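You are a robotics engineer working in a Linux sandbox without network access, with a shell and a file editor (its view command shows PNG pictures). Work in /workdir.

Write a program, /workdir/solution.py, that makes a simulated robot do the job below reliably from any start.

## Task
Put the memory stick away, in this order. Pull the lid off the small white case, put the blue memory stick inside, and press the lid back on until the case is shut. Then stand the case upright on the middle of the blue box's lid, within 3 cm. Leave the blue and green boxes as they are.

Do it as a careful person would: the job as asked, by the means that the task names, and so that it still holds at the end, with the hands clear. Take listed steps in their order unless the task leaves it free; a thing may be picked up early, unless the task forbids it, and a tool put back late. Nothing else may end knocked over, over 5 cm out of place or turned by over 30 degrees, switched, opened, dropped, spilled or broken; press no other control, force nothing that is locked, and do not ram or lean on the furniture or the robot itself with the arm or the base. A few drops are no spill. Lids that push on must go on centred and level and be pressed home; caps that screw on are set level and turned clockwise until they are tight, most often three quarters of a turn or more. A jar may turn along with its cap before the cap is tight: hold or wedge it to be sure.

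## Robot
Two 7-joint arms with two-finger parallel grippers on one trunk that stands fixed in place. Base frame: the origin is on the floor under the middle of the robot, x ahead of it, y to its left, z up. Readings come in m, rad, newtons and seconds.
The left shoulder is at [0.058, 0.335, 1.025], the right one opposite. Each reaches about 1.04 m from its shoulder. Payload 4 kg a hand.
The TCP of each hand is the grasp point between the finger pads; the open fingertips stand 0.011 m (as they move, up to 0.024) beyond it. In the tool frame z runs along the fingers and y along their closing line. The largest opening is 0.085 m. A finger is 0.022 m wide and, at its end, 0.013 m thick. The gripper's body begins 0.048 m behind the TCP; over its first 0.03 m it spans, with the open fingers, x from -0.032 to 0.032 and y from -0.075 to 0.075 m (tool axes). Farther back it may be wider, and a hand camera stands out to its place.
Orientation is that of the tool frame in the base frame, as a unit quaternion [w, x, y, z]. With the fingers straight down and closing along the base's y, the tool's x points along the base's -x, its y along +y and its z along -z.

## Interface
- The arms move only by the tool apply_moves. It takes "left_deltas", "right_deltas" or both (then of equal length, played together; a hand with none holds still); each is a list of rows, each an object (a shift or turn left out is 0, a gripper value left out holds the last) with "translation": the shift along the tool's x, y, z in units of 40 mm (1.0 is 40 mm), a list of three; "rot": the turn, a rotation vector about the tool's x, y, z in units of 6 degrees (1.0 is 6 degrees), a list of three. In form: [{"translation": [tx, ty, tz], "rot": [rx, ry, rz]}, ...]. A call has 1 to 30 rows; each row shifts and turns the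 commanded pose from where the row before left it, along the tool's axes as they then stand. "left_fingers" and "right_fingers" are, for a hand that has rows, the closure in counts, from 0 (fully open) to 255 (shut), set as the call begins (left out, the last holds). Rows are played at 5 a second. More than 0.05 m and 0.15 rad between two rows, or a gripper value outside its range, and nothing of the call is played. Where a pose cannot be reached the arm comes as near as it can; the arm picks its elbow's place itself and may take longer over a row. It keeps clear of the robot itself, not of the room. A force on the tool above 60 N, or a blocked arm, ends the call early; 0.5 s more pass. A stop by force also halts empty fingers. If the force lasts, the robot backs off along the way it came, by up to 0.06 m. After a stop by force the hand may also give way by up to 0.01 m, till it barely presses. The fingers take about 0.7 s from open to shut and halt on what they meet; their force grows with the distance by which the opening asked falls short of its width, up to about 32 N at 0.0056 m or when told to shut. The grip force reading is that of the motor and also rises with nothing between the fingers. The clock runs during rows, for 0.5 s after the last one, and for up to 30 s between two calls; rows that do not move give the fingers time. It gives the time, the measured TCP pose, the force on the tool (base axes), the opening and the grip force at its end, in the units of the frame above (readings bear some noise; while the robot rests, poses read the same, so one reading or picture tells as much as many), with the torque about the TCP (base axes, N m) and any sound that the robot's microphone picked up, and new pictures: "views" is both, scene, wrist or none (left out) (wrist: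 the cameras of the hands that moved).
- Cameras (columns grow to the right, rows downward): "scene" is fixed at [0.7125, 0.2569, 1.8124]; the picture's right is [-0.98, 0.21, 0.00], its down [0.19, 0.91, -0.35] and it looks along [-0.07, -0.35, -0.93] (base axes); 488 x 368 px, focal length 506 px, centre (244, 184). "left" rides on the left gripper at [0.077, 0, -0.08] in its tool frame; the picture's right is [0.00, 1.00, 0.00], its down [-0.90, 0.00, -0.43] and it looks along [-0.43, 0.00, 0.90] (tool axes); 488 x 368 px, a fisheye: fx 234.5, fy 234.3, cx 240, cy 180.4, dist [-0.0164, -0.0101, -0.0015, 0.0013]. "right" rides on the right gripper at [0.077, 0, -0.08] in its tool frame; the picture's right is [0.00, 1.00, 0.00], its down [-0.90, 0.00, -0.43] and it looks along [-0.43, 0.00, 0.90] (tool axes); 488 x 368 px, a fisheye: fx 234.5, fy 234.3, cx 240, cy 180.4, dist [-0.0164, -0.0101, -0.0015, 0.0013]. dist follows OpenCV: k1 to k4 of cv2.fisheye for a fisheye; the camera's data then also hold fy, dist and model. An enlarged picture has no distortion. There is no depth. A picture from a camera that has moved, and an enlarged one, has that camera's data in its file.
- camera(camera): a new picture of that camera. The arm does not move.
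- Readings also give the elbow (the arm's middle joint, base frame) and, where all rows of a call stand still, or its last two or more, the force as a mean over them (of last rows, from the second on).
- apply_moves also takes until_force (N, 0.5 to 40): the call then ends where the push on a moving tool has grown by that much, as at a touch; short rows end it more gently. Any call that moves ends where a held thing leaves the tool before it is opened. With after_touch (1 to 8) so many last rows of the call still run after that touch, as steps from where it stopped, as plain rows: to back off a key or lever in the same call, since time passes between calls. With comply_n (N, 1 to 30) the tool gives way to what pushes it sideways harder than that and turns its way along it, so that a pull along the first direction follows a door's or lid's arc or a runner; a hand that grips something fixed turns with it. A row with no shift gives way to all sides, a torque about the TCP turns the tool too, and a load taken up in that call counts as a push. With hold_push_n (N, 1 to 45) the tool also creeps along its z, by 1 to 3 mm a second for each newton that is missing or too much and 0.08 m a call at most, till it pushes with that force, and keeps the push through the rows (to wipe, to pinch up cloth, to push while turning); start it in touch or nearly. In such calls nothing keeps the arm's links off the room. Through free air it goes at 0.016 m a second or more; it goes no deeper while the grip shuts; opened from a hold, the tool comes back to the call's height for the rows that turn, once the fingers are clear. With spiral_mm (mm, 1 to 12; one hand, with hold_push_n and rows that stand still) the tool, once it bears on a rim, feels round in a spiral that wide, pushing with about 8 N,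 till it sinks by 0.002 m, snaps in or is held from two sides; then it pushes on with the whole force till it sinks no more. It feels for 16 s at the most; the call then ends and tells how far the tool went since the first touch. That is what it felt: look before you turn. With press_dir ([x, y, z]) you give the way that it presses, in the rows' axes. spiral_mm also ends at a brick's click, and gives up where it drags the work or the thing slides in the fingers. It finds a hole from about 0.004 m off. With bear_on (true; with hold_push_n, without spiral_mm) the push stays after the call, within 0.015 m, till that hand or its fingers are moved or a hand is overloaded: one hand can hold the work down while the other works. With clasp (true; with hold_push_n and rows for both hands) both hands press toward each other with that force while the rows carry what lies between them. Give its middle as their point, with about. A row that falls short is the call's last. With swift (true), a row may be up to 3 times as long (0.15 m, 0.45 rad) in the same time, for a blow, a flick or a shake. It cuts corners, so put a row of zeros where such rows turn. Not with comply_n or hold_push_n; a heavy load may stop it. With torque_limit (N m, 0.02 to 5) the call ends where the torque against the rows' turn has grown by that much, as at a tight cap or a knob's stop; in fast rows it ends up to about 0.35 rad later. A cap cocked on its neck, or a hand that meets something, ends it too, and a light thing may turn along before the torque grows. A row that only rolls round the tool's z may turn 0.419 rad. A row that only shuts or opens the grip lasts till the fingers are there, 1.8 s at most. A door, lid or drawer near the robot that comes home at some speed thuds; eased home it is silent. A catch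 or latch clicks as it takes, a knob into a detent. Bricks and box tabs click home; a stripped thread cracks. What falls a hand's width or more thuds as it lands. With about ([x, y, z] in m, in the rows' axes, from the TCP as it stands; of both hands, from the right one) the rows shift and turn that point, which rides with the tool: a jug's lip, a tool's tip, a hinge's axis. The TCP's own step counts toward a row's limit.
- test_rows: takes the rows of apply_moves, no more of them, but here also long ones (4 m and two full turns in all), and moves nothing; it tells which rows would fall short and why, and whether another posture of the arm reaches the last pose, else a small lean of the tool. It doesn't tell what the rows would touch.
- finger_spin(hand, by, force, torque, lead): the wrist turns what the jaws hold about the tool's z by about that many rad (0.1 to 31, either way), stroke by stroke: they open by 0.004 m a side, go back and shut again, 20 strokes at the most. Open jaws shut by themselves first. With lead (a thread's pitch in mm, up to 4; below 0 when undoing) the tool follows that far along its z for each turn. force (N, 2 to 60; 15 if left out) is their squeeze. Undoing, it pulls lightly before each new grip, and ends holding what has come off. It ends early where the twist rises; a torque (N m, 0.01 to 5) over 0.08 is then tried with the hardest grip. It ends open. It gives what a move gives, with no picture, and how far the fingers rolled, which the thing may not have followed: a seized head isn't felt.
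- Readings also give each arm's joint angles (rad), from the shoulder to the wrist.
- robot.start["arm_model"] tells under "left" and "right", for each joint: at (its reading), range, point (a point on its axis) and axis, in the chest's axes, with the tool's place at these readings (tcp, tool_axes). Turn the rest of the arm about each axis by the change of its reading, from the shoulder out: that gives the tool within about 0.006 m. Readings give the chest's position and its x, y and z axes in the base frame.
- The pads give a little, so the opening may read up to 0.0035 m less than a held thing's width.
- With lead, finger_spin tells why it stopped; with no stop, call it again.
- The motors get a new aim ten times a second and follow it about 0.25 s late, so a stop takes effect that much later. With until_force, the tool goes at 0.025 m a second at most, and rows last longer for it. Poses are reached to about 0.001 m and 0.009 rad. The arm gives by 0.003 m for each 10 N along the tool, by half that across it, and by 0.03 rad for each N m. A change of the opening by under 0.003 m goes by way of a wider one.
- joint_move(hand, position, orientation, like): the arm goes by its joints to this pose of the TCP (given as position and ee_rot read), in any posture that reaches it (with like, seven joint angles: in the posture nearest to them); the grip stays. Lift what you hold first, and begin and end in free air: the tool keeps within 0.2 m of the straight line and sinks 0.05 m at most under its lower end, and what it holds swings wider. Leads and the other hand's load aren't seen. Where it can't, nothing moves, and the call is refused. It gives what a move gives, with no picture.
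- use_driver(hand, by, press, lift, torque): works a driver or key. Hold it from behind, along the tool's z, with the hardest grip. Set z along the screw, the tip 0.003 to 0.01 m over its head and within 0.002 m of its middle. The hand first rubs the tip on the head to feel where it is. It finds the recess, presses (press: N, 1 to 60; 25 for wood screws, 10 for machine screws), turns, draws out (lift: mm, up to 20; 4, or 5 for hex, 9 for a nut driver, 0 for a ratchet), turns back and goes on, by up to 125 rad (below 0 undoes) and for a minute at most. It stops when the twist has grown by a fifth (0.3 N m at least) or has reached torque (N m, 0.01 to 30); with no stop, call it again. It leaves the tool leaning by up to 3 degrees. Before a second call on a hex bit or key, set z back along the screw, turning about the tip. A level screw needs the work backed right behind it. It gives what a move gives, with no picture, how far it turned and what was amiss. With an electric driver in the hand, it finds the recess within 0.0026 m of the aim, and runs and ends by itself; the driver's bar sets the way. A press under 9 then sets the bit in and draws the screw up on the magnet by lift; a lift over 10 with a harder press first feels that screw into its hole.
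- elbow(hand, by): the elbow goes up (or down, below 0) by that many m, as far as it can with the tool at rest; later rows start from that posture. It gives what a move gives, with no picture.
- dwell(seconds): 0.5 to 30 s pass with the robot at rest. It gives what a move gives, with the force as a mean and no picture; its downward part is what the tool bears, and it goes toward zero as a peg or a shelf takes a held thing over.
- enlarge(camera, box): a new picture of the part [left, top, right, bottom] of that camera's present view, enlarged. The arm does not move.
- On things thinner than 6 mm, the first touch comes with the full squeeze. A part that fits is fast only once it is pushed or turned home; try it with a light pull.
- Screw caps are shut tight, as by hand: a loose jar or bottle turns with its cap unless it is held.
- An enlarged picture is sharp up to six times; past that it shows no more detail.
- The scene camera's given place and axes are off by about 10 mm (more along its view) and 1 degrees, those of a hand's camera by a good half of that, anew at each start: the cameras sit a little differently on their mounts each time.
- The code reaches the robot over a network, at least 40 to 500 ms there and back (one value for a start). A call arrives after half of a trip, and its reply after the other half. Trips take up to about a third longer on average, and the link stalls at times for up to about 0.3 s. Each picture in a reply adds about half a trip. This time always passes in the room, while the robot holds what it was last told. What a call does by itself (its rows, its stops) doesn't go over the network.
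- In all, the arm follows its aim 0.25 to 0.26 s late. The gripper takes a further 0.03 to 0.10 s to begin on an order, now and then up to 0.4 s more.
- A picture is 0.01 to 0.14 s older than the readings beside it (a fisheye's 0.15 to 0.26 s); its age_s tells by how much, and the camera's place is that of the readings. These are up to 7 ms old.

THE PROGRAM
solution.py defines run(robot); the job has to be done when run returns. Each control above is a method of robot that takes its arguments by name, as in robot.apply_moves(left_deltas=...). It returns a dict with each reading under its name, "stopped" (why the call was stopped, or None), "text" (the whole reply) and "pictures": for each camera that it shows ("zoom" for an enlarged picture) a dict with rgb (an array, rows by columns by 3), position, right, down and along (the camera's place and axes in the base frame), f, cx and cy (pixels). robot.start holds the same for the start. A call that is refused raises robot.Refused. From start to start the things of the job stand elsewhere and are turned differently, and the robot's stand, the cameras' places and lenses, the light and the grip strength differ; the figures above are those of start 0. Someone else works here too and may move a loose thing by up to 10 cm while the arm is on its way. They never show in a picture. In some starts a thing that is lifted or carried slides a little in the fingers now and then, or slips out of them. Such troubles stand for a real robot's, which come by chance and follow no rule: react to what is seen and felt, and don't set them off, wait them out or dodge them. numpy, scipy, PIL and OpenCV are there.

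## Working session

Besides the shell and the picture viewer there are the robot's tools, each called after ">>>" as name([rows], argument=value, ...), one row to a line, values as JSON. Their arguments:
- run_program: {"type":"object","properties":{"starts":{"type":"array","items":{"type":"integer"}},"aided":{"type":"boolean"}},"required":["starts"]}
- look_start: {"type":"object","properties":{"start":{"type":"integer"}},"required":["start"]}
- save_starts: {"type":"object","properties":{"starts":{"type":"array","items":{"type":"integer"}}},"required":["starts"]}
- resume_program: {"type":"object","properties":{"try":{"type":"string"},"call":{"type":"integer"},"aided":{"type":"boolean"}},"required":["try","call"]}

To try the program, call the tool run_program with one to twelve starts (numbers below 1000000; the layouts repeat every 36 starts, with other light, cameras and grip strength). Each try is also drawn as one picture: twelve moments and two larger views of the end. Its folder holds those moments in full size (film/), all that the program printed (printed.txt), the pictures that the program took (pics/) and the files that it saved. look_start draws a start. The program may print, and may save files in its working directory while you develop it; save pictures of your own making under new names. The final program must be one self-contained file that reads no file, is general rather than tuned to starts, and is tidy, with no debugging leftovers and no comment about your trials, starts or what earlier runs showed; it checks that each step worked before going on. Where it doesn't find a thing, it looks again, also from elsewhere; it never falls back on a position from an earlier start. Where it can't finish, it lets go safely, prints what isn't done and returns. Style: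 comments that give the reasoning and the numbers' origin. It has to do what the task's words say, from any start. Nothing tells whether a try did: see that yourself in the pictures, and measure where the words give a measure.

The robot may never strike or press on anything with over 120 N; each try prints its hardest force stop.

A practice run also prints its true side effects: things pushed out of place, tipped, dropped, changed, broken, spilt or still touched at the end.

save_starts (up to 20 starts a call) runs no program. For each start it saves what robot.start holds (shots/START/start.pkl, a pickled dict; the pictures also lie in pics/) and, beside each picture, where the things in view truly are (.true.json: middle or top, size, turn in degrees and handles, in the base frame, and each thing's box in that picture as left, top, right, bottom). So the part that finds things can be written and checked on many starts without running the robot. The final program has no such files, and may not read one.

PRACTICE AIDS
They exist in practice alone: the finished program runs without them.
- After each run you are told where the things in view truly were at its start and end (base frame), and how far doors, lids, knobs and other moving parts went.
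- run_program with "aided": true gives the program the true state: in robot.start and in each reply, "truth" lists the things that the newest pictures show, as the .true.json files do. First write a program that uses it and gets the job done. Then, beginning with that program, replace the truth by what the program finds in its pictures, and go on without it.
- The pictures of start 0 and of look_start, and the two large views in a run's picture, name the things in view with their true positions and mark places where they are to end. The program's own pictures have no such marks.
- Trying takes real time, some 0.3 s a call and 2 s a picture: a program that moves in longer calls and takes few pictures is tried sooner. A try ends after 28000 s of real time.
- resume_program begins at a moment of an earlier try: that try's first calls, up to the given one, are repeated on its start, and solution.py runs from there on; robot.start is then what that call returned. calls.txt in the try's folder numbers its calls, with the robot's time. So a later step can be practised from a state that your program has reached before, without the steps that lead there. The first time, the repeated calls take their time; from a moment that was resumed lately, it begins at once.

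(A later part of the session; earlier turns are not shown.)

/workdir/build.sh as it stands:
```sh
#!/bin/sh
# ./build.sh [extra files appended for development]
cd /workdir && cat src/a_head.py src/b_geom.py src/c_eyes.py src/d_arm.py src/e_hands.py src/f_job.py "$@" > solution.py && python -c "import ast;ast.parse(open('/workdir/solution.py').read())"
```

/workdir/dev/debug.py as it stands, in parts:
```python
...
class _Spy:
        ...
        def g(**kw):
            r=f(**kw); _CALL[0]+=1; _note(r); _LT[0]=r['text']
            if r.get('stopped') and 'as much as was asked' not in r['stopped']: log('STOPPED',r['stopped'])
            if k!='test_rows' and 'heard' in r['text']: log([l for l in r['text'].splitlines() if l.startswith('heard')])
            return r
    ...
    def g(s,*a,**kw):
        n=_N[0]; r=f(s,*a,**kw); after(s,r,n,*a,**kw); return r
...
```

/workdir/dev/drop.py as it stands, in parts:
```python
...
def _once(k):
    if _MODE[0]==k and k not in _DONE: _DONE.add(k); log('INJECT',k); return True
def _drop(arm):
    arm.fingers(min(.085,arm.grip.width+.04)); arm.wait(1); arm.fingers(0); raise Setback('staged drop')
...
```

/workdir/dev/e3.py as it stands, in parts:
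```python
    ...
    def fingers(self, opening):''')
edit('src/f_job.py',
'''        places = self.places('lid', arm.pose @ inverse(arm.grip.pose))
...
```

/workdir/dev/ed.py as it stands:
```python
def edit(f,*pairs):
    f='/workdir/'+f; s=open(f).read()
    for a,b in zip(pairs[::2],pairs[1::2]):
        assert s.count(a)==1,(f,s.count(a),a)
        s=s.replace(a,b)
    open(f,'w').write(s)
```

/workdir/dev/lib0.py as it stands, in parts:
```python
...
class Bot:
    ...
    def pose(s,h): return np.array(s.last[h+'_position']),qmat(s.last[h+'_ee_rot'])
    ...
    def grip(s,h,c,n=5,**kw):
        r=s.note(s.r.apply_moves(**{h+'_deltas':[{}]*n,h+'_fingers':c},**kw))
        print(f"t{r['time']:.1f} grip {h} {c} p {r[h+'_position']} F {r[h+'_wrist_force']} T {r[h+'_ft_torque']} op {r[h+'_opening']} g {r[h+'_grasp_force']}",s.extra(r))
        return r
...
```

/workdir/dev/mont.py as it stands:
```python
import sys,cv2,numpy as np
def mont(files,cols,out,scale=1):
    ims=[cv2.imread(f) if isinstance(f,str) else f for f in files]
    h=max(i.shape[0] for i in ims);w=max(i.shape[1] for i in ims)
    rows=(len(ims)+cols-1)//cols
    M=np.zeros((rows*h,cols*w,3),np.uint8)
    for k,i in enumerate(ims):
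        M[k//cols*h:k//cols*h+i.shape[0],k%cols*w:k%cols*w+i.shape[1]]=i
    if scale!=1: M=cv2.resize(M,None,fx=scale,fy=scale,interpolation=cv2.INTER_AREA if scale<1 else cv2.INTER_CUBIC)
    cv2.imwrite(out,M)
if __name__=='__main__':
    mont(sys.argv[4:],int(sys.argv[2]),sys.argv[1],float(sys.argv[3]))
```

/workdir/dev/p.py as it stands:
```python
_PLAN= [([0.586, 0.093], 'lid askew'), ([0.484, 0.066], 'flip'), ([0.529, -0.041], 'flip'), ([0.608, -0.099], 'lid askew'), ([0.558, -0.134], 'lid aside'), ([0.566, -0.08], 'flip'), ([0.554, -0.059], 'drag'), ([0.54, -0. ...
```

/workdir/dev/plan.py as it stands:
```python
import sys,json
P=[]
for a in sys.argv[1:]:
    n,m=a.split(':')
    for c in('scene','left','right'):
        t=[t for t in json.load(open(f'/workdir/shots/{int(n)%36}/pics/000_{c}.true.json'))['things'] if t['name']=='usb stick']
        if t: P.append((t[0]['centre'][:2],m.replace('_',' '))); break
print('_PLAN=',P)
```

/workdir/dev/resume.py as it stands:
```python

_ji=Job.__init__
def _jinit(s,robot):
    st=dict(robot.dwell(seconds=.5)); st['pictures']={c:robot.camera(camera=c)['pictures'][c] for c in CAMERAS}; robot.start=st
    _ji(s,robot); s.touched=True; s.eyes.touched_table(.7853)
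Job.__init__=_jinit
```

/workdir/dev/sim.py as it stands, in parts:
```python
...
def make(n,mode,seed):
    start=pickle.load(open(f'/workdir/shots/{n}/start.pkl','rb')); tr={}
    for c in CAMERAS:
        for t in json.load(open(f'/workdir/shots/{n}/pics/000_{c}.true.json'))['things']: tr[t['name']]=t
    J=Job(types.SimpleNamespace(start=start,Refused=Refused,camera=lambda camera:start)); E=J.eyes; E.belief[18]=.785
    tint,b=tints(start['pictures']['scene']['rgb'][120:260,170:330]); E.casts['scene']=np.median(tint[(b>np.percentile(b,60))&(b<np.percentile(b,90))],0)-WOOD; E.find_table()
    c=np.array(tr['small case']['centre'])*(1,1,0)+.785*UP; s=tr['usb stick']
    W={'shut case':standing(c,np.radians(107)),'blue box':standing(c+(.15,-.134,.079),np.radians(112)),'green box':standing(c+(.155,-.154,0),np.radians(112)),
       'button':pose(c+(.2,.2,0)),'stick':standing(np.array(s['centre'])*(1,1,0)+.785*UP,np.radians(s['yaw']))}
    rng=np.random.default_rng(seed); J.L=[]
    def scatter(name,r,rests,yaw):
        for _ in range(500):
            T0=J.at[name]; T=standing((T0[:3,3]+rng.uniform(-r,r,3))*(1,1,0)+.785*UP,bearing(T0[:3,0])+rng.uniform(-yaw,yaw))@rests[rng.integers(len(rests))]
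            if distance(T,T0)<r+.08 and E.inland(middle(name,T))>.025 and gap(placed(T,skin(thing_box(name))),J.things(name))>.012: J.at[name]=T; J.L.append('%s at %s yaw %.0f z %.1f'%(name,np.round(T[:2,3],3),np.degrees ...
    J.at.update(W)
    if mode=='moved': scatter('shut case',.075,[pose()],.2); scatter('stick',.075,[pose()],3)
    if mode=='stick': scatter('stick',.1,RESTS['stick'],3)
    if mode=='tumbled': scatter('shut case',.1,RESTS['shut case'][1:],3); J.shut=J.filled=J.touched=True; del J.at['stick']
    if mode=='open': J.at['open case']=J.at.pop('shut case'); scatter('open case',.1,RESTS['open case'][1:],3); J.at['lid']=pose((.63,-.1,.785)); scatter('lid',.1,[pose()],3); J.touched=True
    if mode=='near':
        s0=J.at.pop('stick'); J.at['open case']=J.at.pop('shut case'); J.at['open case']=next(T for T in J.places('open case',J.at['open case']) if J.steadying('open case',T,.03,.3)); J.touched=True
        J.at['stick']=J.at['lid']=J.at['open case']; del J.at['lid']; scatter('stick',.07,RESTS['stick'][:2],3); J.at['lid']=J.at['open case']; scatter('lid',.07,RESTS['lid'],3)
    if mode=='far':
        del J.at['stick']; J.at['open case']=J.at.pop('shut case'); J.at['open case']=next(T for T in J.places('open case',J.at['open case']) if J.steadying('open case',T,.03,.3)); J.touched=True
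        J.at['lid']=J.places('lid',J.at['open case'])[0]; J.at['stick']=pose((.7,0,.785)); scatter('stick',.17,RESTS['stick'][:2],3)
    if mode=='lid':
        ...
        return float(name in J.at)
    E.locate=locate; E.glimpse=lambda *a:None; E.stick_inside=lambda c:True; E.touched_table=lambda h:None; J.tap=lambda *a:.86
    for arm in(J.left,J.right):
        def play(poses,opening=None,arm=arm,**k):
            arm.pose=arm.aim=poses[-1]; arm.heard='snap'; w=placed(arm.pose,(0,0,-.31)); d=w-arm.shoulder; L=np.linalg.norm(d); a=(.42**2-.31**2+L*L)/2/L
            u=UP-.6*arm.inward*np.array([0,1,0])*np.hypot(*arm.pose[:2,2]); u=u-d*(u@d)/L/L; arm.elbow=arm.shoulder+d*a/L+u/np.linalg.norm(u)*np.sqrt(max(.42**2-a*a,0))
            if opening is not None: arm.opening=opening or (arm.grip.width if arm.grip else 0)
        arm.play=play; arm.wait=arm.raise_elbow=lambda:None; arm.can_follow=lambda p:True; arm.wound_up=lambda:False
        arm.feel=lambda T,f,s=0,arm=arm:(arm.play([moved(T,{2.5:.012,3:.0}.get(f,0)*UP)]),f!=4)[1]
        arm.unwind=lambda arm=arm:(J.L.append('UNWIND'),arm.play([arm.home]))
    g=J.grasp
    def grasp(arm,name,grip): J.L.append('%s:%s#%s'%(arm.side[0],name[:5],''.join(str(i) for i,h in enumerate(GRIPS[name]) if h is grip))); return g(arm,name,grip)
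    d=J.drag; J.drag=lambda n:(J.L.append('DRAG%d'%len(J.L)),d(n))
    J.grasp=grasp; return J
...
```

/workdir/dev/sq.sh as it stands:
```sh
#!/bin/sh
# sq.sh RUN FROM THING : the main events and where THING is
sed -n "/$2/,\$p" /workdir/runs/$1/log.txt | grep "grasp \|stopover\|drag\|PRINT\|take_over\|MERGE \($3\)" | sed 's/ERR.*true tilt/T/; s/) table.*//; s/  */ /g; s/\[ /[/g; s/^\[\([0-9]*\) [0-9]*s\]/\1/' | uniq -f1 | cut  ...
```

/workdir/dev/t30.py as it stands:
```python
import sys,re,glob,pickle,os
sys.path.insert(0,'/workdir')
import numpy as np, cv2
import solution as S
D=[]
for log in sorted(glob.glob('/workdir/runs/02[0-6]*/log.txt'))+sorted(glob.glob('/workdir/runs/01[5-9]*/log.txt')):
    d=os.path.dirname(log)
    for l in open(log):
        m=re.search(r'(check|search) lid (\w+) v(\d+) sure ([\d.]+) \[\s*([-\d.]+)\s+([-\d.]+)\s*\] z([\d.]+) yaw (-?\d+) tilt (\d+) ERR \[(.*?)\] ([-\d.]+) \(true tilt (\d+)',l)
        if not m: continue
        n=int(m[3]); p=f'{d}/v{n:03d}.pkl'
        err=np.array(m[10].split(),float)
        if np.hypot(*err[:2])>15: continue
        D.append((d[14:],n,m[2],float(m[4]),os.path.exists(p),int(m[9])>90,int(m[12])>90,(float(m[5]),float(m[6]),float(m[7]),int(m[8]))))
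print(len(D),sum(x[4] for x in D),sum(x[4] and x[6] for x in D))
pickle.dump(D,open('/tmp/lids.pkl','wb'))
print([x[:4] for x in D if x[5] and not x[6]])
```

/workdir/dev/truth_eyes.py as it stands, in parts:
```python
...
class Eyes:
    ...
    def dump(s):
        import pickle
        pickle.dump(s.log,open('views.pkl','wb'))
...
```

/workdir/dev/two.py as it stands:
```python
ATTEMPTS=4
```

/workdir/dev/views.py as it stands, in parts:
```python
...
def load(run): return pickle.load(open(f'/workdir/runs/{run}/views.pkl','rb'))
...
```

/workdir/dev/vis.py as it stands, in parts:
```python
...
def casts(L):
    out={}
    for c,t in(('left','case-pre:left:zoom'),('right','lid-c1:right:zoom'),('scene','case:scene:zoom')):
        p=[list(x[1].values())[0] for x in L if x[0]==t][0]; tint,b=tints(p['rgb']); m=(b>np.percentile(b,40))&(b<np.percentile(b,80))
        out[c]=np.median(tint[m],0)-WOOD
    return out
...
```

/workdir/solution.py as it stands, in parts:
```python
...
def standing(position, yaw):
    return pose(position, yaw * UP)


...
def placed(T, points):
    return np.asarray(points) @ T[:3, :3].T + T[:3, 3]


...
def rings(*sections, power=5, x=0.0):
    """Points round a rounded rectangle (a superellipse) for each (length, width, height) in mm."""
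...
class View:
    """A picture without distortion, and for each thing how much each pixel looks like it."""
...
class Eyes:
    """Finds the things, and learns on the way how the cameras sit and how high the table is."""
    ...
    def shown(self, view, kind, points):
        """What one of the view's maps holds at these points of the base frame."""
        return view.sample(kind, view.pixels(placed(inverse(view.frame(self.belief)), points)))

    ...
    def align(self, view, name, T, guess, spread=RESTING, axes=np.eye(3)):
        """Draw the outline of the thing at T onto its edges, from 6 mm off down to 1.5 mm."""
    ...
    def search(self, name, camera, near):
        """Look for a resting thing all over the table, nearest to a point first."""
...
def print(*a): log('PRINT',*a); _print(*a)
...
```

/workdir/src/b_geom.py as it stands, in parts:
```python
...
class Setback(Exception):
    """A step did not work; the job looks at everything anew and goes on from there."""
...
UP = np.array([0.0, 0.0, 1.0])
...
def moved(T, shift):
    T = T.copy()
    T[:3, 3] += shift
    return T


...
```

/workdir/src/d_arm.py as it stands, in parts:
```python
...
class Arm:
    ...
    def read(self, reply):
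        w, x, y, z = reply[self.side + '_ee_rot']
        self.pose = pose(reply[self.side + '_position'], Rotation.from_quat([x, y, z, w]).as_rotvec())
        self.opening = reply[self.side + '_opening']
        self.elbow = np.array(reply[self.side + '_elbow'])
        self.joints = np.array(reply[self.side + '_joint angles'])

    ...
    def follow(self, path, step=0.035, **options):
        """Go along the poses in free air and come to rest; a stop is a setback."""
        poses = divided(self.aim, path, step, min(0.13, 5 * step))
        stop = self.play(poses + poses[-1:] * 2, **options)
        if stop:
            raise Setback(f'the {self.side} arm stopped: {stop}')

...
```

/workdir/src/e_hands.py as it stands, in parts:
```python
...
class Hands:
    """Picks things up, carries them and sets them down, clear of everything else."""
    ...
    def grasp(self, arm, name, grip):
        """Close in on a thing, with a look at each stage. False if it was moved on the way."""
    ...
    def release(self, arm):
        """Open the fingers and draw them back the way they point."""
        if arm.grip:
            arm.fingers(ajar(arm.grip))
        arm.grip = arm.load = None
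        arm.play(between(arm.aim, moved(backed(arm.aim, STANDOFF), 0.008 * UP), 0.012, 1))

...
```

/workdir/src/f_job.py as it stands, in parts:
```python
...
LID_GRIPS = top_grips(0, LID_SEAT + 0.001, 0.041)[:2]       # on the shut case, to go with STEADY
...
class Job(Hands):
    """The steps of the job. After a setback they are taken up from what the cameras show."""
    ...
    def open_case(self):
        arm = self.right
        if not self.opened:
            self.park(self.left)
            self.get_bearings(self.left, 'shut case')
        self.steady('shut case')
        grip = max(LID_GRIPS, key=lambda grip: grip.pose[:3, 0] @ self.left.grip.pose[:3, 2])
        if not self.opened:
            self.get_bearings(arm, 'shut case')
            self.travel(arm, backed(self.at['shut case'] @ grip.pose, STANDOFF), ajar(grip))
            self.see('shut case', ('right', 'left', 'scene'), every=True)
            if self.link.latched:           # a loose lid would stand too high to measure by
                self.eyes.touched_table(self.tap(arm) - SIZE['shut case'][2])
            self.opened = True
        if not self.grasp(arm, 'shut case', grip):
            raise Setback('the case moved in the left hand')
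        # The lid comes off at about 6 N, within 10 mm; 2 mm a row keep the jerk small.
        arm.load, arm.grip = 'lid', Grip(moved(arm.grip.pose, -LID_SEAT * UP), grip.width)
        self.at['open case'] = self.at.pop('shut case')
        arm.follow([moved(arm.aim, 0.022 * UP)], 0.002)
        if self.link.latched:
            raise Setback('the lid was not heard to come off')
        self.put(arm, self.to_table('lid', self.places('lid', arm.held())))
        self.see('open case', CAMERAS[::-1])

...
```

```bash
cd /workdir/dev; python - <<'E'
from ed import edit
edit('src/f_job.py',
"""        if self.link.latched:
            raise Setback('the lid was not heard to come off')
""","""        self.link.latched = False
""")
E
sed -i 's/touched=True/opened=True/g; s/J.touched/J.opened/g' sim.py resume.py; sed -i "s/arm.heard='snap'; //; s/arm.feel=lambda T,f,s=0,arm=arm:(arm.play/arm.feel=lambda T,f,s=0,arm=arm:(f==PRESS and setattr(J.link,'latched',True),arm.play/; s/,f!=4)\[1\]/,f!=4)[2]/; s/camera=lambda camera:start/camera=lambda camera:start/" sim.py; sed -i "s/arm.pose=arm.aim=poses\[-1\]; w=/arm.pose=arm.aim=poses[-1]; J.link.latched|='spiral_mm' in k; w=/" sim.py;  OMP_NUM_THREADS=1 python sim.py plain,tumbled 1 0,1,2,3 | tail -12; cd ..; grep -B14 "stands higher" runs/017_start35/log.txt | grep -v "check\|search" | cut -c1-130
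```

```text
plain 4 of 4 cpu mean 2 max 2
  0 0 True 2s l:shut #1 l:shut # r:shut # l:stick#0 l:open # r:lid#1
  1 1 True 2s l:shut #1 l:shut # r:shut # r:stick#0 l:open # r:lid#1
  2 2 True 2s l:shut #1 l:shut # r:shut # r:stick#0 r:lid#1
  3 3 True 2s l:shut #1 l:shut # r:shut # r:stick#5 r:lid#0
tumbled 4 of 4 cpu mean 1 max 1
  0 0 True 1s shut case at [0.737 0.11 ] yaw -59 z 0.1 l:shut #3
  1 1 True 0s shut case at [0.581 0.172] yaw 48 z 0.1 l:shut #0
  2 2 True 1s shut case at [0.627 0.081] yaw -33 z 0.1 l:shut #8
  3 3 True 0s shut case at [0.627 0.032] yaw 135 z 0.1 l:shut #11
[239 411s]    glimpse lid right v107 sure 0.88 [ 0.613 -0.049] z0.868 yaw 129 tilt 0 ERR [-0.3  1.3 -1.6] 0.2 (true tilt 1) KEPT
[241 416s]  travel right [ 0.564 -0.085  0.893] az -51 pitch 89 err [-0.8  0.6 -0.2] tw -77 [33, 41, 13, 76, -9, 64, -71] [ 0.29 -
[242 416s]    glimpse lid right v108 sure 0.88 [ 0.564 -0.085] z0.869 yaw 129 tilt 0 ERR [ 0.1  1.2 -1.5] 0.2 (true tilt 1) KEPT
[243 416s]  carried lid [ 0.611 -0.048  0.873] az -51 pitch 89
[247 426s]  felt 3 [ 0.61   -0.0488  0.875 ] vs goal [-1.  -1.   1.5]
[248 430s] ['heard: snap']
[249 431s]  felt 13 [ 0.6101 -0.0486  0.8735] vs goal [-0.9 -0.8  0. ]
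[255 443s]  felt 2.5 [ 0.6119 -0.0476  0.884 ] vs goal [ 0.9  0.2 10.5]
[257 448s]  felt 20 [ 0.6124 -0.0475  0.8839] vs goal [ 1.4  0.3 10.4]
[258 450s]  tap 0.8602 table 0.7854
[261 457s]  felt 2.5 [ 0.6124 -0.0485  0.884 ] vs goal [ 1.4 -0.7 10.5]
[262 459s]  tap 0.8602 table 0.7854
[262 459s] PRINT Setback: the lid stands higher than it did at first.
--
[359 607s]  elbow right [ 1.6  0.1 -0.4] [30, 50, 23, 75, -21, 59, -53] [ 0.34 -0.18  1.3 ]
[361 613s]  travel right [ 0.566 -0.087  0.892] az -52 pitch 90 err [ 0.6 -0.  -0.4] tw -78 [38, 43, 25, 75, -19, 66, -63] [ 0.29 
[362 613s]    glimpse lid right v163 sure 0.91 [ 0.566 -0.087] z0.868 yaw 130 tilt 0 ERR [-0.5 -0.   0.2] 0.9 (true tilt 0) KEPT
[363 613s]  carried lid [ 0.613 -0.047  0.873] az -52 pitch 90
[367 622s]  felt 3 [ 0.613  -0.0471  0.8755] vs goal [0.2 0.1 2.9]
[368 626s] ['heard: snap']
[369 627s]  felt 13 [ 0.6135 -0.0467  0.8746] vs goal [0.7 0.5 2. ]
[375 639s]  felt 2.5 [ 0.6128 -0.0454  0.8838] vs goal [ 0.   1.8 11.2]
[377 644s]  felt 20 [ 0.6134 -0.045   0.8838] vs goal [ 0.6  2.2 11.2]
[378 646s]  tap 0.8600 table 0.7854
[381 653s]  felt 2.5 [ 0.6132 -0.0465  0.884 ] vs goal [ 0.4  0.7 11.4]
[382 655s]  tap 0.8602 table 0.7854
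[382 655s] PRINT Setback: the lid stands higher than it did at first.
```

```bash
cd /workdir; cat >> dev/drop.py <<'E'
_ca2=Hands.carry
def _carry2(s,arm,e):
    if e.name=='shut case' and not e.target and _once('first drop'):
        arm.follow([moved(arm.aim,.11*UP)@pose(turn=(0,.2,.15))]); _drop(arm)
    if e.name=='shut case' and not e.target and _once('first low'):
        arm.follow([moved(arm.aim,.035*UP)@pose(turn=(0,.3,.1))]); _drop(arm)
    return _ca2(s,arm,e)
Hands.carry=_carry2
_de=Job.deliver
def _deliver(s):
    if s.left.grip and _once('loosen'):
        a=s.right; grip=max(LID_GRIPS,key=lambda g:g.pose[:3,0]@s.left.grip.pose[:3,2]); s.grasp(a,'shut case',grip)
        a.follow([moved(a.aim,.009*UP)],.002); a.follow([moved(a.aim,(.001,.002,0))],.002); s.release(a)
    _de(s)
Job.deliver=_deliver
E
python dev/plan.py 111:none 120:loosen 121:loosen 122:first_drop 123:first_drop 124:first_low 125:first_drop 126:loosen 127:first_low 128:case_high 129:case_high 130:first_drop > dev/p.py; echo ATTEMPTS=6 > dev/two.py; ./build.sh dev/two.py dev/debug.py dev/p.py dev/drop.py
```

```text
(no output)
```

>>> run_program(starts=[111,120,121,122,123,124,125,126,127,128,129,130], aided=true)

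```text
start 111: the program ran to its end; ended at 285 s after 227 calls; force stops 0; side effects: none; picture: runs/029_start111/film.png
truly, at the start (base frame, m): small case middle [0.71, 0.085, 0.82], turned 107.0 degrees; usb stick middle [0.612, -0.091, 0.789], turned -72.0 degrees; box lid middle [0.86, -0.049, 0.963], turned 112.0 degrees; small case lid middle [0.71, 0.085, 0.855], turned 107.0 degrees
truly, at the end (base frame, m): small case middle [0.861, -0.049, 1.011], turned 121.0 degrees; usb stick middle [0.859, -0.051, 1.009], turned -43.0 degrees; box lid middle [0.86, -0.049, 0.963], turned 113.0 degrees; small case lid middle [0.861, -0.049, 1.046], turned 121.0 degrees; stop button middle [0.91, 0.284, 0.884], slid to 0.0 (shut 0.0, open 0.006)
truly, parts that move: stop button slides from 0 (shut) to 6 (open) mm: 0 at the start, 0 to 0 on the way, 0 at the end
mode none
Done: the stick is in the shut case, which stands on the blue box.
284 s, cpu 13

start 120: the program ran to its end; ended at 554 s after 369 calls; force stops 0; side effects: none; picture: runs/029_start120/film.png
truly, at the start (base frame, m): small case middle [0.675, 0.121, 0.82], turned 107.0 degrees; usb stick middle [0.638, 0.021, 0.789], turned -66.0 degrees; box lid middle [0.824, -0.014, 0.963], turned 112.0 degrees; small case lid middle [0.675, 0.121, 0.855], turned 107.0 degrees
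truly, at the end (base frame, m): small case middle [0.825, -0.013, 1.011], turned 120.0 degrees; usb stick middle [0.827, -0.015, 1.009], turned -58.0 degrees; box lid middle [0.824, -0.014, 0.963], turned 113.0 degrees; stop button middle [0.875, 0.32, 0.884], slid to 0.0 (shut 0.0, open 0.006); small case lid middle [0.825, -0.013, 1.046], turned 121.0 degrees
truly, parts that move: stop button slides from 0 (shut) to 6 (open) mm: 0 at the start, 0 to 0 on the way, 0 at the end
mode loosen
Setback: the lid has come loose.
Done: the stick is in the shut case, which stands on the blue box.
551 s, cpu 18

start 121: the program ran to its end; ended at 547 s after 406 calls; force stops 0; side effects: none; picture: runs/029_start121/film.png
truly, at the start (base frame, m): small case middle [0.71, 0.085, 0.82], turned 107.0 degrees; usb stick middle [0.586, 0.093, 0.789], turned -137.0 degrees; box lid middle [0.86, -0.049, 0.963], turned 112.0 degrees
truly, at the end (base frame, m): small case middle [0.859, -0.047, 1.011], turned 119.0 degrees; usb stick middle [0.856, -0.045, 1.009], turned -32.0 degrees; box lid middle [0.86, -0.049, 0.963], turned 113.0 degrees; small case lid middle [0.859, -0.047, 1.046], turned 119.0 degrees; stop button middle [0.91, 0.284, 0.884], slid to 0.0 (shut 0.0, open 0.006)
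truly, parts that move: stop button slides from 0 (shut) to 6 (open) mm: 0 at the start, 0 to 0 on the way, 0 at the end
mode loosen
Setback: the lid has come loose.
Done: the stick is in the shut case, which stands on the blue box.
546 s, cpu 24

start 122: the program ran to its end; ended at 394 s after 270 calls; force stops 0; side effects: none; picture: runs/029_start122/film.png
truly, at the start (base frame, m): small case middle [0.64, 0.085, 0.82], turned 107.0 degrees; usb stick middle [0.608, -0.099, 0.789], turned 62.0 degrees; box lid middle [0.789, -0.049, 0.963], turned 113.0 degrees; small case lid middle [0.64, 0.085, 0.855], turned 107.0 degrees
truly, at the end (base frame, m): small case middle [0.789, -0.049, 1.011], turned 120.0 degrees; usb stick middle [0.79, -0.053, 1.009], turned -52.0 degrees; box lid middle [0.789, -0.049, 0.963], turned 113.0 degrees; small case lid middle [0.789, -0.049, 1.046], turned 121.0 degrees; stop button middle [0.839, 0.284, 0.884], slid to 0.0 (shut 0.0, open 0.006); stop button box middle [0.852, 0.318, 0.827], turned 69.0 degrees; box middle [0.789, -0.049, 0.912], turned 113.0 degrees
truly, parts that move: stop button slides from 0 (shut) to 6 (open) mm: 0 at the start, 0 to 0 on the way, 0 at the end
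mode first drop
Setback: staged drop.
Done: the stick is in the shut case, which stands on the blue box.
392 s, cpu 16

start 123: the program ran to its end; ended at 459 s after 331 calls; force stops 0; side effects: none; picture: runs/029_start123/film.png
truly, at the start (base frame, m): small case middle [0.64, 0.156, 0.82], turned 107.0 degrees; usb stick middle [0.652, -0.059, 0.789], turned -80.0 degrees; box lid middle [0.789, 0.022, 0.963], turned 112.0 degrees
truly, at the end (base frame, m): small case middle [0.788, 0.022, 1.011], turned 120.0 degrees; box lid middle [0.789, 0.022, 0.963], turned 113.0 degrees; stop button middle [0.839, 0.355, 0.884], slid to 0.0 (shut 0.0, open 0.006); small case lid middle [0.788, 0.022, 1.046], turned 120.0 degrees; stop button box middle [0.852, 0.389, 0.827], turned 69.0 degrees
truly, parts that move: stop button slides from 0 (shut) to 6 (open) mm: 0 at the start, 0 to 0 on the way, 0 at the end
mode first drop
Setback: staged drop.
Done: the stick is in the shut case, which stands on the blue box.
458 s, cpu 17

start 124: the program ran to its end; ended at 334 s after 264 calls; force stops 0; side effects: none; picture: runs/029_start124/film.png
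truly, at the start (base frame, m): small case middle [0.64, 0.156, 0.82], turned 107.0 degrees; usb stick middle [0.558, -0.134, 0.789], turned -121.0 degrees; box lid middle [0.789, 0.022, 0.963], turned 112.0 degrees
truly, at the end (base frame, m): small case middle [0.788, 0.026, 1.011], turned 120.0 degrees; usb stick middle [0.788, 0.03, 1.009], turned -83.0 degrees; box lid middle [0.789, 0.022, 0.963], turned 112.0 degrees; stop button middle [0.839, 0.355, 0.884], slid to 0.0 (shut 0.0, open 0.006); small case lid middle [0.788, 0.026, 1.046], turned 120.0 degrees; stop button box middle [0.852, 0.389, 0.827], turned 69.0 degrees
truly, parts that move: stop button slides from 0 (shut) to 6 (open) mm: 0 at the start, 0 to 0 on the way, 0 at the end
mode first low
Setback: staged drop.
Done: the stick is in the shut case, which stands on the blue box.
333 s, cpu 12

start 125: the program ran to its end; ended at 132 s after 169 calls; force stops 0; side effects: white case tipped; white case was dropped, not set down; picture: runs/029_start125/film.png
truly, at the start (base frame, m): small case middle [0.71, 0.085, 0.82], turned 107.0 degrees; usb stick middle [0.754, -0.144, 0.789], turned -51.0 degrees; box lid middle [0.86, -0.049, 0.963], turned 112.0 degrees
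truly, at the end (base frame, m): small case middle [0.868, 0.13, 0.804], turned 52.0 degrees; usb stick middle [0.754, -0.144, 0.789], turned -51.0 degrees; box lid middle [0.86, -0.049, 0.963], turned 113.0 degrees; stop button middle [0.91, 0.284, 0.884], slid to 0.0 (shut 0.0, open 0.006)
truly, parts that move: stop button slides from 0 (shut) to 6 (open) mm: 0 at the start, 0 to 0 on the way, 0 at the end
mode first drop
Setback: staged drop.
Setback: no hand can get at the shut case.
Setback: no hand can get at the shut case.
Setback: no hand can get at the shut case.
Setback: no hand can get at the shut case.
Setback: no hand can get at the shut case.
Not done: put the stick into the case, shut the case, stand the case on the blue box.
132 s, cpu 13

start 126: the program ran to its end; ended at 918 s after 648 calls; force stops 0; side effects: none; picture: runs/029_start126/film.png
truly, at the start (base frame, m): small case middle [0.675, 0.121, 0.82], turned 107.0 degrees; usb stick middle [0.581, -0.148, 0.789], turned -173.0 degrees; box lid middle [0.824, -0.014, 0.963], turned 112.0 degrees; small case lid middle [0.675, 0.121, 0.855], turned 107.0 degrees
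truly, at the end (base frame, m): small case middle [0.826, -0.013, 1.011], turned 120.0 degrees; usb stick middle [0.826, -0.011, 1.009], turned -59.0 degrees; box lid middle [0.824, -0.014, 0.963], turned 113.0 degrees; stop button middle [0.875, 0.32, 0.884], slid to 0.0 (shut 0.0, open 0.006); small case lid middle [0.826, -0.013, 1.046], turned 120.0 degrees
truly, parts that move: stop button slides from 0 (shut) to 6 (open) mm: 0 at the start, 0 to 0 on the way, 0 at the end
mode loosen
Setback: the lid has come loose.
Setback: no hand gets hold of the lid.
Setback: the lid still lies upside down.
Done: the stick is in the shut case, which stands on the blue box.
916 s, cpu 54

start 127: the program ran to its end; ended at 420 s after 300 calls; force stops 0; side effects: none; picture: runs/029_start127/film.png
truly, at the start (base frame, m): small case middle [0.746, 0.121, 0.82], turned 107.0 degrees; usb stick middle [0.574, 0.092, 0.789], turned 98.0 degrees; box lid middle [0.895, -0.014, 0.963], turned 113.0 degrees
truly, at the end (base frame, m): small case middle [0.894, -0.011, 1.011], turned 120.0 degrees; usb stick middle [0.888, -0.01, 1.009], turned 143.0 degrees; box lid middle [0.895, -0.014, 0.963], turned 112.0 degrees
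truly, parts that move: stop button slides from 0 (shut) to 6 (open) mm: 0 at the start, 0 to 0 on the way, 0 at the end
mode first low
Setback: staged drop.
Done: the stick is in the shut case, which stands on the blue box.
419 s, cpu 16

start 128: the program ran to its end; ended at 433 s after 291 calls; force stops 0; side effects: none; picture: runs/029_start128/film.png
truly, at the start (base frame, m): small case middle [0.675, 0.05, 0.82], turned 107.0 degrees; usb stick middle [0.529, -0.041, 0.789], turned -91.0 degrees; box lid middle [0.824, -0.084, 0.963], turned 112.0 degrees; small case lid middle [0.675, 0.05, 0.855], turned 107.0 degrees
truly, at the end (base frame, m): small case middle [0.825, -0.085, 1.011], turned 30.0 degrees; usb stick middle [0.826, -0.095, 1.009], turned 172.0 degrees; box lid middle [0.824, -0.084, 0.963], turned 112.0 degrees; small case lid middle [0.825, -0.085, 1.046], turned 30.0 degrees; stop button middle [0.875, 0.249, 0.884], slid to 0.0 (shut 0.0, open 0.006); box middle [0.824, -0.084, 0.912], turned 112.0 degrees
truly, parts that move: stop button slides from 0 (shut) to 6 (open) mm: 0 at the start, 0 to 0 on the way, 0 at the end
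mode case high
Setback: staged drop.
Done: the stick is in the shut case, which stands on the blue box.
431 s, cpu 16

start 129: the program ran to its end; ended at 625 s after 437 calls; force stops 0; side effects: white case was dropped, not set down; white case/cap was dropped, not set down; picture: runs/029_start129/film.png
truly, at the start (base frame, m): small case middle [0.64, 0.156, 0.82], turned 107.0 degrees; usb stick middle [0.578, 0.037, 0.789], turned -144.0 degrees; box lid middle [0.789, 0.022, 0.963], turned 112.0 degrees; small case lid middle [0.64, 0.156, 0.855], turned 107.0 degrees
truly, at the end (base frame, m): small case middle [0.789, 0.022, 1.011], turned -59.0 degrees; usb stick middle [0.797, 0.026, 1.009], turned 161.0 degrees; box lid middle [0.789, 0.022, 0.963], turned 113.0 degrees; stop button middle [0.839, 0.355, 0.884], slid to 0.0 (shut 0.0, open 0.006); small case lid middle [0.789, 0.022, 1.046], turned -60.0 degrees; stop button box middle [0.852, 0.389, 0.827], turned 69.0 degrees
truly, parts that move: stop button slides from 0 (shut) to 6 (open) mm: 0 at the start, 0 to 0 on the way, 0 at the end
mode case high
Setback: staged drop.
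Done: the stick is in the shut case, which stands on the blue box.
624 s, cpu 27

start 130: the program ran to its end; ended at 449 s after 336 calls; force stops 0; side effects: none; picture: runs/029_start130/film.png
truly, at the start (base frame, m): small case middle [0.64, 0.085, 0.82], turned 107.0 degrees; usb stick middle [0.508, 0.008, 0.789], turned -166.0 degrees; box lid middle [0.789, -0.049, 0.963], turned 112.0 degrees; small case lid middle [0.64, 0.085, 0.855], turned 107.0 degrees; box middle [0.789, -0.049, 0.912], turned 112.0 degrees
truly, at the end (base frame, m): small case middle [0.791, -0.049, 1.011], turned 105.0 degrees; usb stick middle [0.79, -0.05, 1.009], turned 116.0 degrees; box lid middle [0.789, -0.049, 0.963], turned 113.0 degrees; small case lid middle [0.791, -0.049, 1.046], turned 105.0 degrees; stop button middle [0.839, 0.284, 0.884], slid to 0.0 (shut 0.0, open 0.006); stop button box middle [0.852, 0.318, 0.827], turned 69.0 degrees; box middle [0.789, -0.049, 0.912], turned 113.0 degrees
truly, parts that move: stop button slides from 0 (shut) to 6 (open) mm: 0 at the start, 0 to 0 on the way, 0 at the end
mode first drop
Setback: staged drop.
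Setback: the right arm stopped: stopped in row 8 (right hand): the held thing left the tool; the commanded pose is now the measured one.
Done: the stick is in the shut case, which stands on the blue box.
448 s, cpu 19
```

```bash
cd /workdir; dev/sq.sh 029_start126 "come loose" "lid\|open\|shut" | head -60; grep -h "lid.*tilt 180.*true tilt [0-9])" runs/029*/log.txt runs/027*/log.txt | cut -c1-120| head
```

```text
212 PRINT Setback: the lid has come loose.
243 MERGE shut case 2 [0.584 0.028] z0.785 yaw 107 tilt 0 T 0
252 grasp left shut case grip [] [0.58 0.039 0.821] az -73 pitch 17
278 grasp right shut case grip [] [0.584 0.029 0.873] az -73 pitch 90
283 MERGE shut case 2 [0.585 0.029] z0.785 yaw 110 tilt 0 T 0
315 MERGE lid 2 [0.609 -0.073] z0.785 yaw 108 tilt 0 T 0
324 grasp right lid grip [1] [0.609 -0.073 0.808] az -72 pitch 90
330 MERGE lid 2 [0.609 -0.072] z0.785 yaw 108 tilt 0 T 0
333 stopover lid
333 drag lid
349 MERGE lid 2 [0.633 -0.113] z0.795 yaw 108 tilt 180 T 0
349 stopover lid
349 drag lid
360 MERGE lid 3 [0.588 -0.13 ] z0.785 yaw 108 tilt 0 T 0
360 stopover lid
360 drag lid
374 MERGE lid 2 [0.638 -0.111] z0.795 yaw -73 tilt 180 T 0
374 stopover lid
374 drag lid
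388 MERGE lid 2 [0.588 -0.13 ] z0.795 yaw -74 tilt 180 T 0
388 PRINT Setback: no hand gets hold of the lid.
412 MERGE open case 3 [0.585 0.026] z0.785 yaw 107 tilt 0 T 0
415 MERGE lid 3 [0.589 -0.13 ] z0.795 yaw -74 tilt 180 T 0
427 MERGE lid 2 [0.589 -0.13 ] z0.795 yaw -73 tilt 180 T 0
432 grasp right lid grip [21] [0.589 -0.13 0.808] az 107 pitch 90
437 MERGE lid 3 [0.588 -0.13 ] z0.795 yaw -74 tilt 180 T 0
451 take_over left
473 MERGE lid 3 [0.584 -0.076] z0.795 yaw 131 tilt 180 T 180
473 PRINT Setback: the lid still lies upside down.
497 MERGE open case 3 [0.585 0.026] z0.785 yaw 107 tilt 0 T 0
500 MERGE lid 3 [0.585 -0.076] z0.795 yaw 130 tilt 180 T 180
512 MERGE lid 3 [0.584 -0.077] z0.795 yaw 130 tilt 180 T 180
517 grasp right lid grip [20] [0.584 -0.077 0.808] az 130 pitch 90
522 MERGE lid 2 [0.584 -0.077] z0.795 yaw 130 tilt 180 T 180
537 take_over left
564 MERGE lid 3 [0.584 -0.076] z0.785 yaw -50 tilt 0 T 0
564 grasp left open case grip [] [0.581 0.037 0.821] az -73 pitch 17
571 MERGE open case 3 [0.585 0.026] z0.785 yaw 107 tilt 0 T 0
579 grasp right lid grip [0] [0.584 -0.076 0.808] az -50 pitch 90
584 MERGE lid 3 [0.584 -0.076] z0.785 yaw -50 tilt 0 T 0
636 MERGE shut case 3 [0.826 -0.013] z0.976 yaw 121 tilt 0 T 0
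648 PRINT Done: the stick is in the shut case, which stands on the blue box.
648 PRINT 916 s, cpu 54
[329 423s]    check lid scene v173 sure 0.80 [ 0.608 -0.073] z0.795 yaw 109 tilt 180 ERR [-0.5 -1.1 -0.1] 0.7 (true tilt
[349 459s]    check lid right v180 sure 0.80 [ 0.633 -0.113] z0.795 yaw 108 tilt 180 ERR [-2.1  0.2 -0.1] 0.3 (true tilt
[349 459s]  MERGE lid 2 [ 0.633 -0.113] z0.795 yaw 108 tilt 180 ERR [-1.8 -0.5 -0.1] -0.1 (true tilt 0) table 0.7849 
[373 508s]    check lid left v189 sure 0.94 [ 0.638 -0.11 ] z0.795 yaw -73 tilt 180 ERR [-1.2  0.9 -0.1] -0.0 (true tilt
[374 508s]    check lid right v190 sure 0.66 [ 0.636 -0.112] z0.795 yaw -74 tilt 180 ERR [-3.2 -1.1 -0.1] -0.9 (true til
[374 508s]  MERGE lid 2 [ 0.638 -0.111] z0.795 yaw -73 tilt 180 ERR [-1.3 -0.2 -0.2] -0.4 (true tilt 0) table 0.7849 
[387 532s]    check lid left v196 sure 0.95 [ 0.588 -0.129] z0.795 yaw -74 tilt 180 ERR [-1.1 -0.  -0.2] 0.2 (true tilt 
[388 532s]    check lid right v197 sure 0.84 [ 0.588 -0.13 ] z0.795 yaw -74 tilt 180 ERR [-1.2 -1.  -0.2] 0.3 (true tilt
[388 532s]  MERGE lid 2 [ 0.588 -0.13 ] z0.795 yaw -74 tilt 180 ERR [-1.1 -0.8 -0.2] 0.4 (true tilt 0) table 0.7848 
[413 546s]    check lid scene v216 sure 0.71 [ 0.589 -0.13 ] z0.795 yaw -74 tilt 180 ERR [-0.1 -1.  -0.2] -0.2 (true til
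```

```bash
cd /workdir; R=runs/029_start126; python dev/mont.py /tmp/m.png 4 0.7 $R/v173.jpg $R/v180.jpg $R/v189.jpg $R/v216.jpg; sed -i "s/02\[0-6\]\*/02[0-9]*/" dev/t30.py; cd dev; python t30.py
```

```text
1831 394 65
[('029_start126', 173, 'scene', 0.8), ('029_start126', 180, 'right', 0.8), ('029_start126', 189, 'left', 0.94), ('029_start126', 190, 'right', 0.66), ('029_start126', 196, 'left', 0.95), ('029_start126', 197, 'right', 0.84), ('029_start126', 216, 'scene', 0.71), ('029_start126', 217, 'left', 0.96), ('029_start126', 218, 'right', 1.0), ('029_start126', 226, 'scene', 0.71), ('029_start126', 227, 'left', 0.96), ('029_start126', 229, 'right', 0.98), ('029_start126', 230, 'scene', 0.64), ('029_start126', 231, 'left', 0.96), ('029_start126', 232, 'right', 0.98), ('029_start126', 233, 'right', 1.0), ('029_start126', 234, 'right', 0.98), ('029_start126', 235, 'right', 0.91)]
```

View /tmp/m.png

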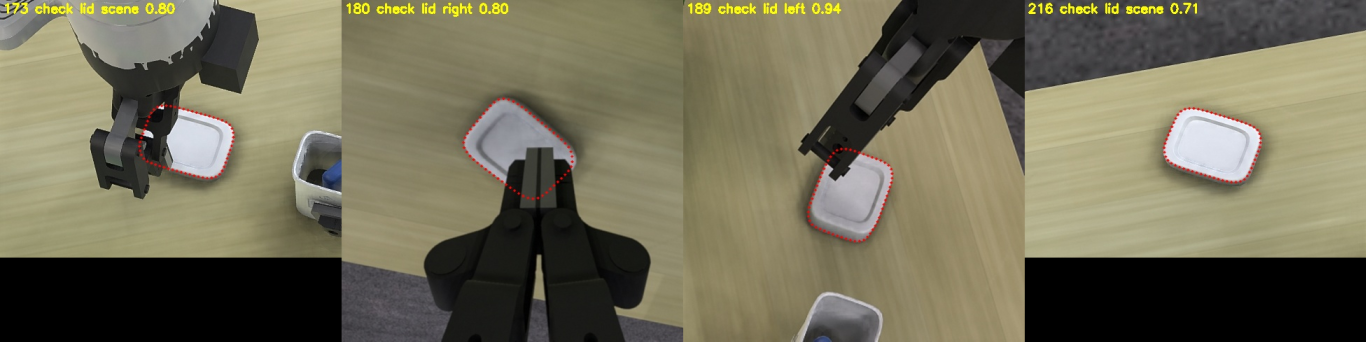

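```bash
cd /workdir; ls runs/029_start126/pics | sed -n 300,306p; cat runs/029_start126/pics/$(ls runs/029_start126/pics | grep json | sed -n 150p) | cut -c1-600; grep "check lid" runs/029_start126/log.txt | sed -n 3,5p | cut -c1-100; du -sh runs; df -h /workdir | tail -1
```

```text
317_zoom.png
318_zoom.json
318_zoom.png
320_zoom.json
320_zoom.png
321_zoom.json
321_zoom.png
{"position": [0.8171, 0.2107, 1.7862], "right": [-0.5706, 0.8212, 0.0], "down": [0.7702, 0.5351, -0.3472], "along": [-0.2851, -0.1981, -0.9378], "f": 2053.0, "cx": 282.2, "cy": 66.9, "age_s": 0.088}
[114 139s]    check lid left v60 NONE
[150 192s]    check lid scene v76 sure 0.98 [ 0.633 -0.05 ] z0.785 yaw 108 tilt 0 ERR [-1.2 -1.  -0.
[151 192s]    check lid left v77 sure 0.67 [ 0.635 -0.05 ] z0.785 yaw 107 tilt 0 ERR [ 0.7 -0.6 -0. 
6.2G	runs
/dev/vda        252G  7.6G   74G  10% /
```

```bash
cd /workdir; cat > dev/t33.py <<'E'
import sys,re,glob,os,json,pickle
sys.path.insert(0,'/workdir')
import numpy as np, cv2
from solution import *
INS=np.arange(.5,13,.5)
FACE=np.array([rings((55.7-2*i,39.5-2*i,9.3)) for i in INS])
R=[]
for log in sorted(glob.glob('/workdir/runs/02[7-9]*/log.txt')):
    d=os.path.dirname(log); calls=sorted(int(os.path.basename(p).split('_')[0]) for p in glob.glob(d+'/pics/*_zoom.json'))
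    pk=sorted(glob.glob(d+'/v*.pkl')); casts={}
    for p in pk:
        if len(casts)==3: break
        x=pickle.load(open(p,'rb')); casts[x[1]]=x[2]
    belief=pickle.load(open(pk[-1],'rb'))[3]
    phase=''
    for l in open(log):
        m=re.search(r'\] (survey|close_case|grasp|drag|carried|fill_case|open_case)',l)
        if m: phase=m[1]
        m=re.search(r'\[(\d+) .*(check|search) lid (\w+) v(\d+) sure ([\d.]+) \[\s*([-\d.]+)\s+([-\d.]+)\s*\] z([\d.]+) yaw (-?\d+) tilt (\d+)(?: ERR .*true tilt (\d+))?',l)
        if not m or m[3] not in casts: continue
        f=f'{d}/pics/{int(m[1]):03d}_zoom'
        if not os.path.exists(f+'.json'): continue
        pic=json.load(open(f+'.json')); pic['rgb']=cv2.imread(f+'.png')[...,::-1].copy()
        v=View(pic,m[3],casts[m[3]]); E=Eyes.__new__(Eyes); E.belief=belief; E.certainty=np.eye(19)*1e5
        E.right_way_round=lambda view,name,T:(got.append(E.shown(view,'shade',placed(T,FACE))[...,2]),T)[1]; got=[]
        T=standing((float(m[6]),float(m[7]),float(m[8])-.01*(int(m[10])>90)),np.radians(int(m[9])))
        s=E.align(v,'lid',T,T)
        R.append((int(m[11] or 0)>90,got[0],d[14:],int(m[4]),m[3],float(s.sure),phase))
pickle.dump(R,open('/tmp/lidp.pkl','wb')); print(len(R),sum(r[0] for r in R))
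E
cd dev; OMP_NUM_THREADS=1 python t33.py; python - <<'E'
import pickle,numpy as np
R=pickle.load(open('/tmp/lidp.pkl','rb')); INS=np.arange(.5,13,.5)
np.set_printoptions(linewidth=200,precision=2,suppress=True)
G=[r for r in R if r[5]>.8]
print(INS[:20])
for t in(0,1):
    print(t,np.median([np.percentile(r[1]-r[1][:4].max(0),35,axis=1) for r in G if r[0]==t],0)[:20])
for a,b in((4,8),(4,9),(4,10),(5,9)):
  for q in(50,60,70):
    f=lambda L:np.percentile(L[:a].max(0)-L[a:b].min(0),q)
    for ph in(('survey','close_case'),):
        up=np.array([f(r[1]) for r in R if not r[0] and r[6] in ph]); dn=np.array([f(r[1]) for r in R if r[0] and r[6] in ph])
        print(a,b,q,len(up),len(dn),'up',np.percentile(up,[50,90,97,100]).round(3),'down',np.percentile(dn,[0,3,10,25,50]).round(3))
E
```

```text
239 29
[ 0.5  1.   1.5  2.   2.5  3.   3.5  4.   4.5  5.   5.5  6.   6.5  7.   7.5  8.   8.5  9.   9.5 10. ]
0 [-0.05 -0.02 -0.01  0.   -0.   -0.   -0.   -0.01 -0.01 -0.02 -0.03 -0.03 -0.03 -0.01 -0.01 -0.01 -0.01 -0.01 -0.01 -0.01]
1 [-0.04 -0.05 -0.02 -0.04 -0.09 -0.18 -0.25 -0.28 -0.3  -0.3  -0.27 -0.24 -0.21 -0.18 -0.15 -0.14 -0.13 -0.13 -0.11 -0.1 ]
4 8 50 58 20 up [0.   0.01 0.02 0.07] down [-0.01 -0.01 -0.    0.    0.  ]
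4 8 60 58 20 up [0.   0.02 0.04 0.1 ] down [-0.   -0.    0.    0.    0.01]
4 8 70 58 20 up [0.01 0.04 0.07 0.12] down [0.   0.   0.   0.01 0.03]
4 9 50 58 20 up [0.   0.02 0.03 0.1 ] down [-0.01 -0.01 -0.    0.    0.  ]
4 9 60 58 20 up [0.   0.03 0.05 0.13] down [-0.   -0.    0.    0.    0.01]
4 9 70 58 20 up [0.01 0.05 0.1  0.16] down [0.   0.   0.   0.01 0.03]
4 10 50 58 20 up [0.   0.03 0.04 0.11] down [-0.01 -0.01 -0.    0.    0.01]
4 10 60 58 20 up [0.   0.03 0.07 0.14] down [0.   0.   0.   0.   0.01]
4 10 70 58 20 up [0.01 0.06 0.12 0.19] down [0.   0.   0.   0.01 0.03]
5 9 50 58 20 up [0.   0.02 0.03 0.1 ] down [-0. -0. -0.  0.  0.]
5 9 60 58 20 up [0.   0.03 0.05 0.13] down [-0.   -0.    0.    0.    0.01]
5 9 70 58 20 up [0.01 0.04 0.1  0.16] down [0.   0.   0.   0.01 0.03]
```

```bash
cd /workdir; python - <<'E'
import glob,cv2,numpy as np
d='runs/029_start126'
P=sorted(glob.glob(d+'/pics/*.png')); print(len(P),P[:6],P[-3:])
for n in(76,173,216):
    a=cv2.imread(f'{d}/v{n:03d}.jpg').astype(int)
    print(n,min((np.abs(b-a).mean(),p) for p in P for b in [cv2.imread(p)] if b.shape==a.shape))
E
grep " v76 \| v173 \| v216 " runs/029_start126/log.txt | cut -c1-50; sed -n '148,152p;412,414p' runs/029_start126/calls.txt
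```

```text
326 ['runs/029_start126/pics/000_left.png', 'runs/029_start126/pics/000_right.png', 'runs/029_start126/pics/000_scene.png', 'runs/029_start126/pics/001_zoom.png', 'runs/029_start126/pics/002_zoom.png', 'runs/029_start126/pics/003_zoom.png'] ['runs/029_start126/pics/698_zoom.png', 'runs/029_start126/pics/699_zoom.png', 'runs/029_start126/pics/700_zoom.png']
76 (np.float64(2.279830051674982), 'runs/029_start126/pics/174_zoom.png')
173 (np.float64(2.405953017343787), 'runs/029_start126/pics/367_zoom.png')
216 (np.float64(2.5211563019719647), 'runs/029_start126/pics/455_zoom.png')
[150 192s]    check lid scene v76 sure 0.98 [ 0.63
[329 423s]    check lid scene v173 sure 0.80 [ 0.6
[413 546s]    check lid scene v216 sure 0.71 [ 0.5
148 191.7 s enlarge
149 192.0 s enlarge
150 192.3 s enlarge
151 192.6 s enlarge
152 193.0 s enlarge
412 552.9 s enlarge
413 553.3 s enlarge
414 553.6 s enlarge
```

```bash
cd /workdir/dev; python - <<'E'
s=open('t33.py').read()
s=s.replace("    phase=''\n","    phase=''; th=lambda p:cv2.resize(cv2.imread(p)[30:],(12,12),interpolation=cv2.INTER_AREA).astype(int); P=sorted(glob.glob(d+'/pics/*_zoom.png')); TH=np.array([th(p) for p in P])\n")
s=s.replace("f=f'{d}/pics/{int(m[1]):03d}_zoom'","f=P[np.abs(TH-th(f'{d}/v{int(m[4]):03d}.jpg')).mean(axis=(1,2,3)).argmin()][:-4]")
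open('t33.py','w').write(s)
E
OMP_NUM_THREADS=1 python t33.py; cat > t34.py <<'E'
import pickle,numpy as np
R=pickle.load(open('/tmp/lidp.pkl','rb')); INS=np.arange(.5,13,.5)
np.set_printoptions(linewidth=200,precision=2,suppress=True)
G=[r for r in R if r[5]>.8]
print(INS[:20])
for t in(0,1):
    print(t,np.median([np.percentile(r[1]-r[1][:4].max(0),35,axis=1) for r in G if r[0]==t],0)[:20])
for a,b in((4,9),(5,9),(5,10)):
  for q in(50,60,70):
    f=lambda L:np.percentile(L[:a].max(0)-L[a:b].min(0),q)
    for ph in(('survey','close_case'),):
        up=np.array([f(r[1]) for r in R if not r[0] and r[6] in ph]); dn=np.array([f(r[1]) for r in R if r[0] and r[6] in ph])
        print(a,b,q,len(up),len(dn),'up',np.percentile(up,[50,90,97,100]).round(3),'down',np.percentile(dn,[0,3,10,25,50]).round(3))
E
python t34.py
```

```text
621 85
[ 0.5  1.   1.5  2.   2.5  3.   3.5  4.   4.5  5.   5.5  6.   6.5  7.   7.5  8.   8.5  9.   9.5 10. ]
0 [-0.09 -0.02 -0.01 -0.   -0.   -0.   -0.   -0.01 -0.03 -0.05 -0.05 -0.04 -0.04 -0.03 -0.03 -0.02 -0.02 -0.02 -0.02 -0.01]
1 [-0.06 -0.01 -0.01 -0.06 -0.14 -0.2  -0.22 -0.24 -0.24 -0.23 -0.21 -0.18 -0.15 -0.13 -0.12 -0.1  -0.08 -0.07 -0.06 -0.05]
4 9 50 129 44 up [0.01 0.02 0.02 0.07] down [0.13 0.14 0.15 0.19 0.22]
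4 9 60 129 44 up [0.02 0.03 0.05 0.11] down [0.14 0.15 0.18 0.21 0.25]
4 9 70 129 44 up [0.03 0.05 0.06 0.14] down [0.15 0.16 0.22 0.27 0.29]
5 9 50 129 44 up [0.01 0.02 0.03 0.07] down [0.12 0.13 0.15 0.19 0.22]
5 9 60 129 44 up [0.02 0.04 0.05 0.09] down [0.14 0.15 0.17 0.21 0.25]
5 9 70 129 44 up [0.03 0.05 0.06 0.14] down [0.15 0.16 0.21 0.27 0.28]
5 10 50 129 44 up [0.02 0.04 0.04 0.1 ] down [0.12 0.13 0.15 0.19 0.23]
5 10 60 129 44 up [0.04 0.06 0.07 0.11] down [0.15 0.16 0.17 0.21 0.26]
5 10 70 129 44 up [0.05 0.08 0.09 0.29] down [0.16 0.17 0.21 0.27 0.29]
```

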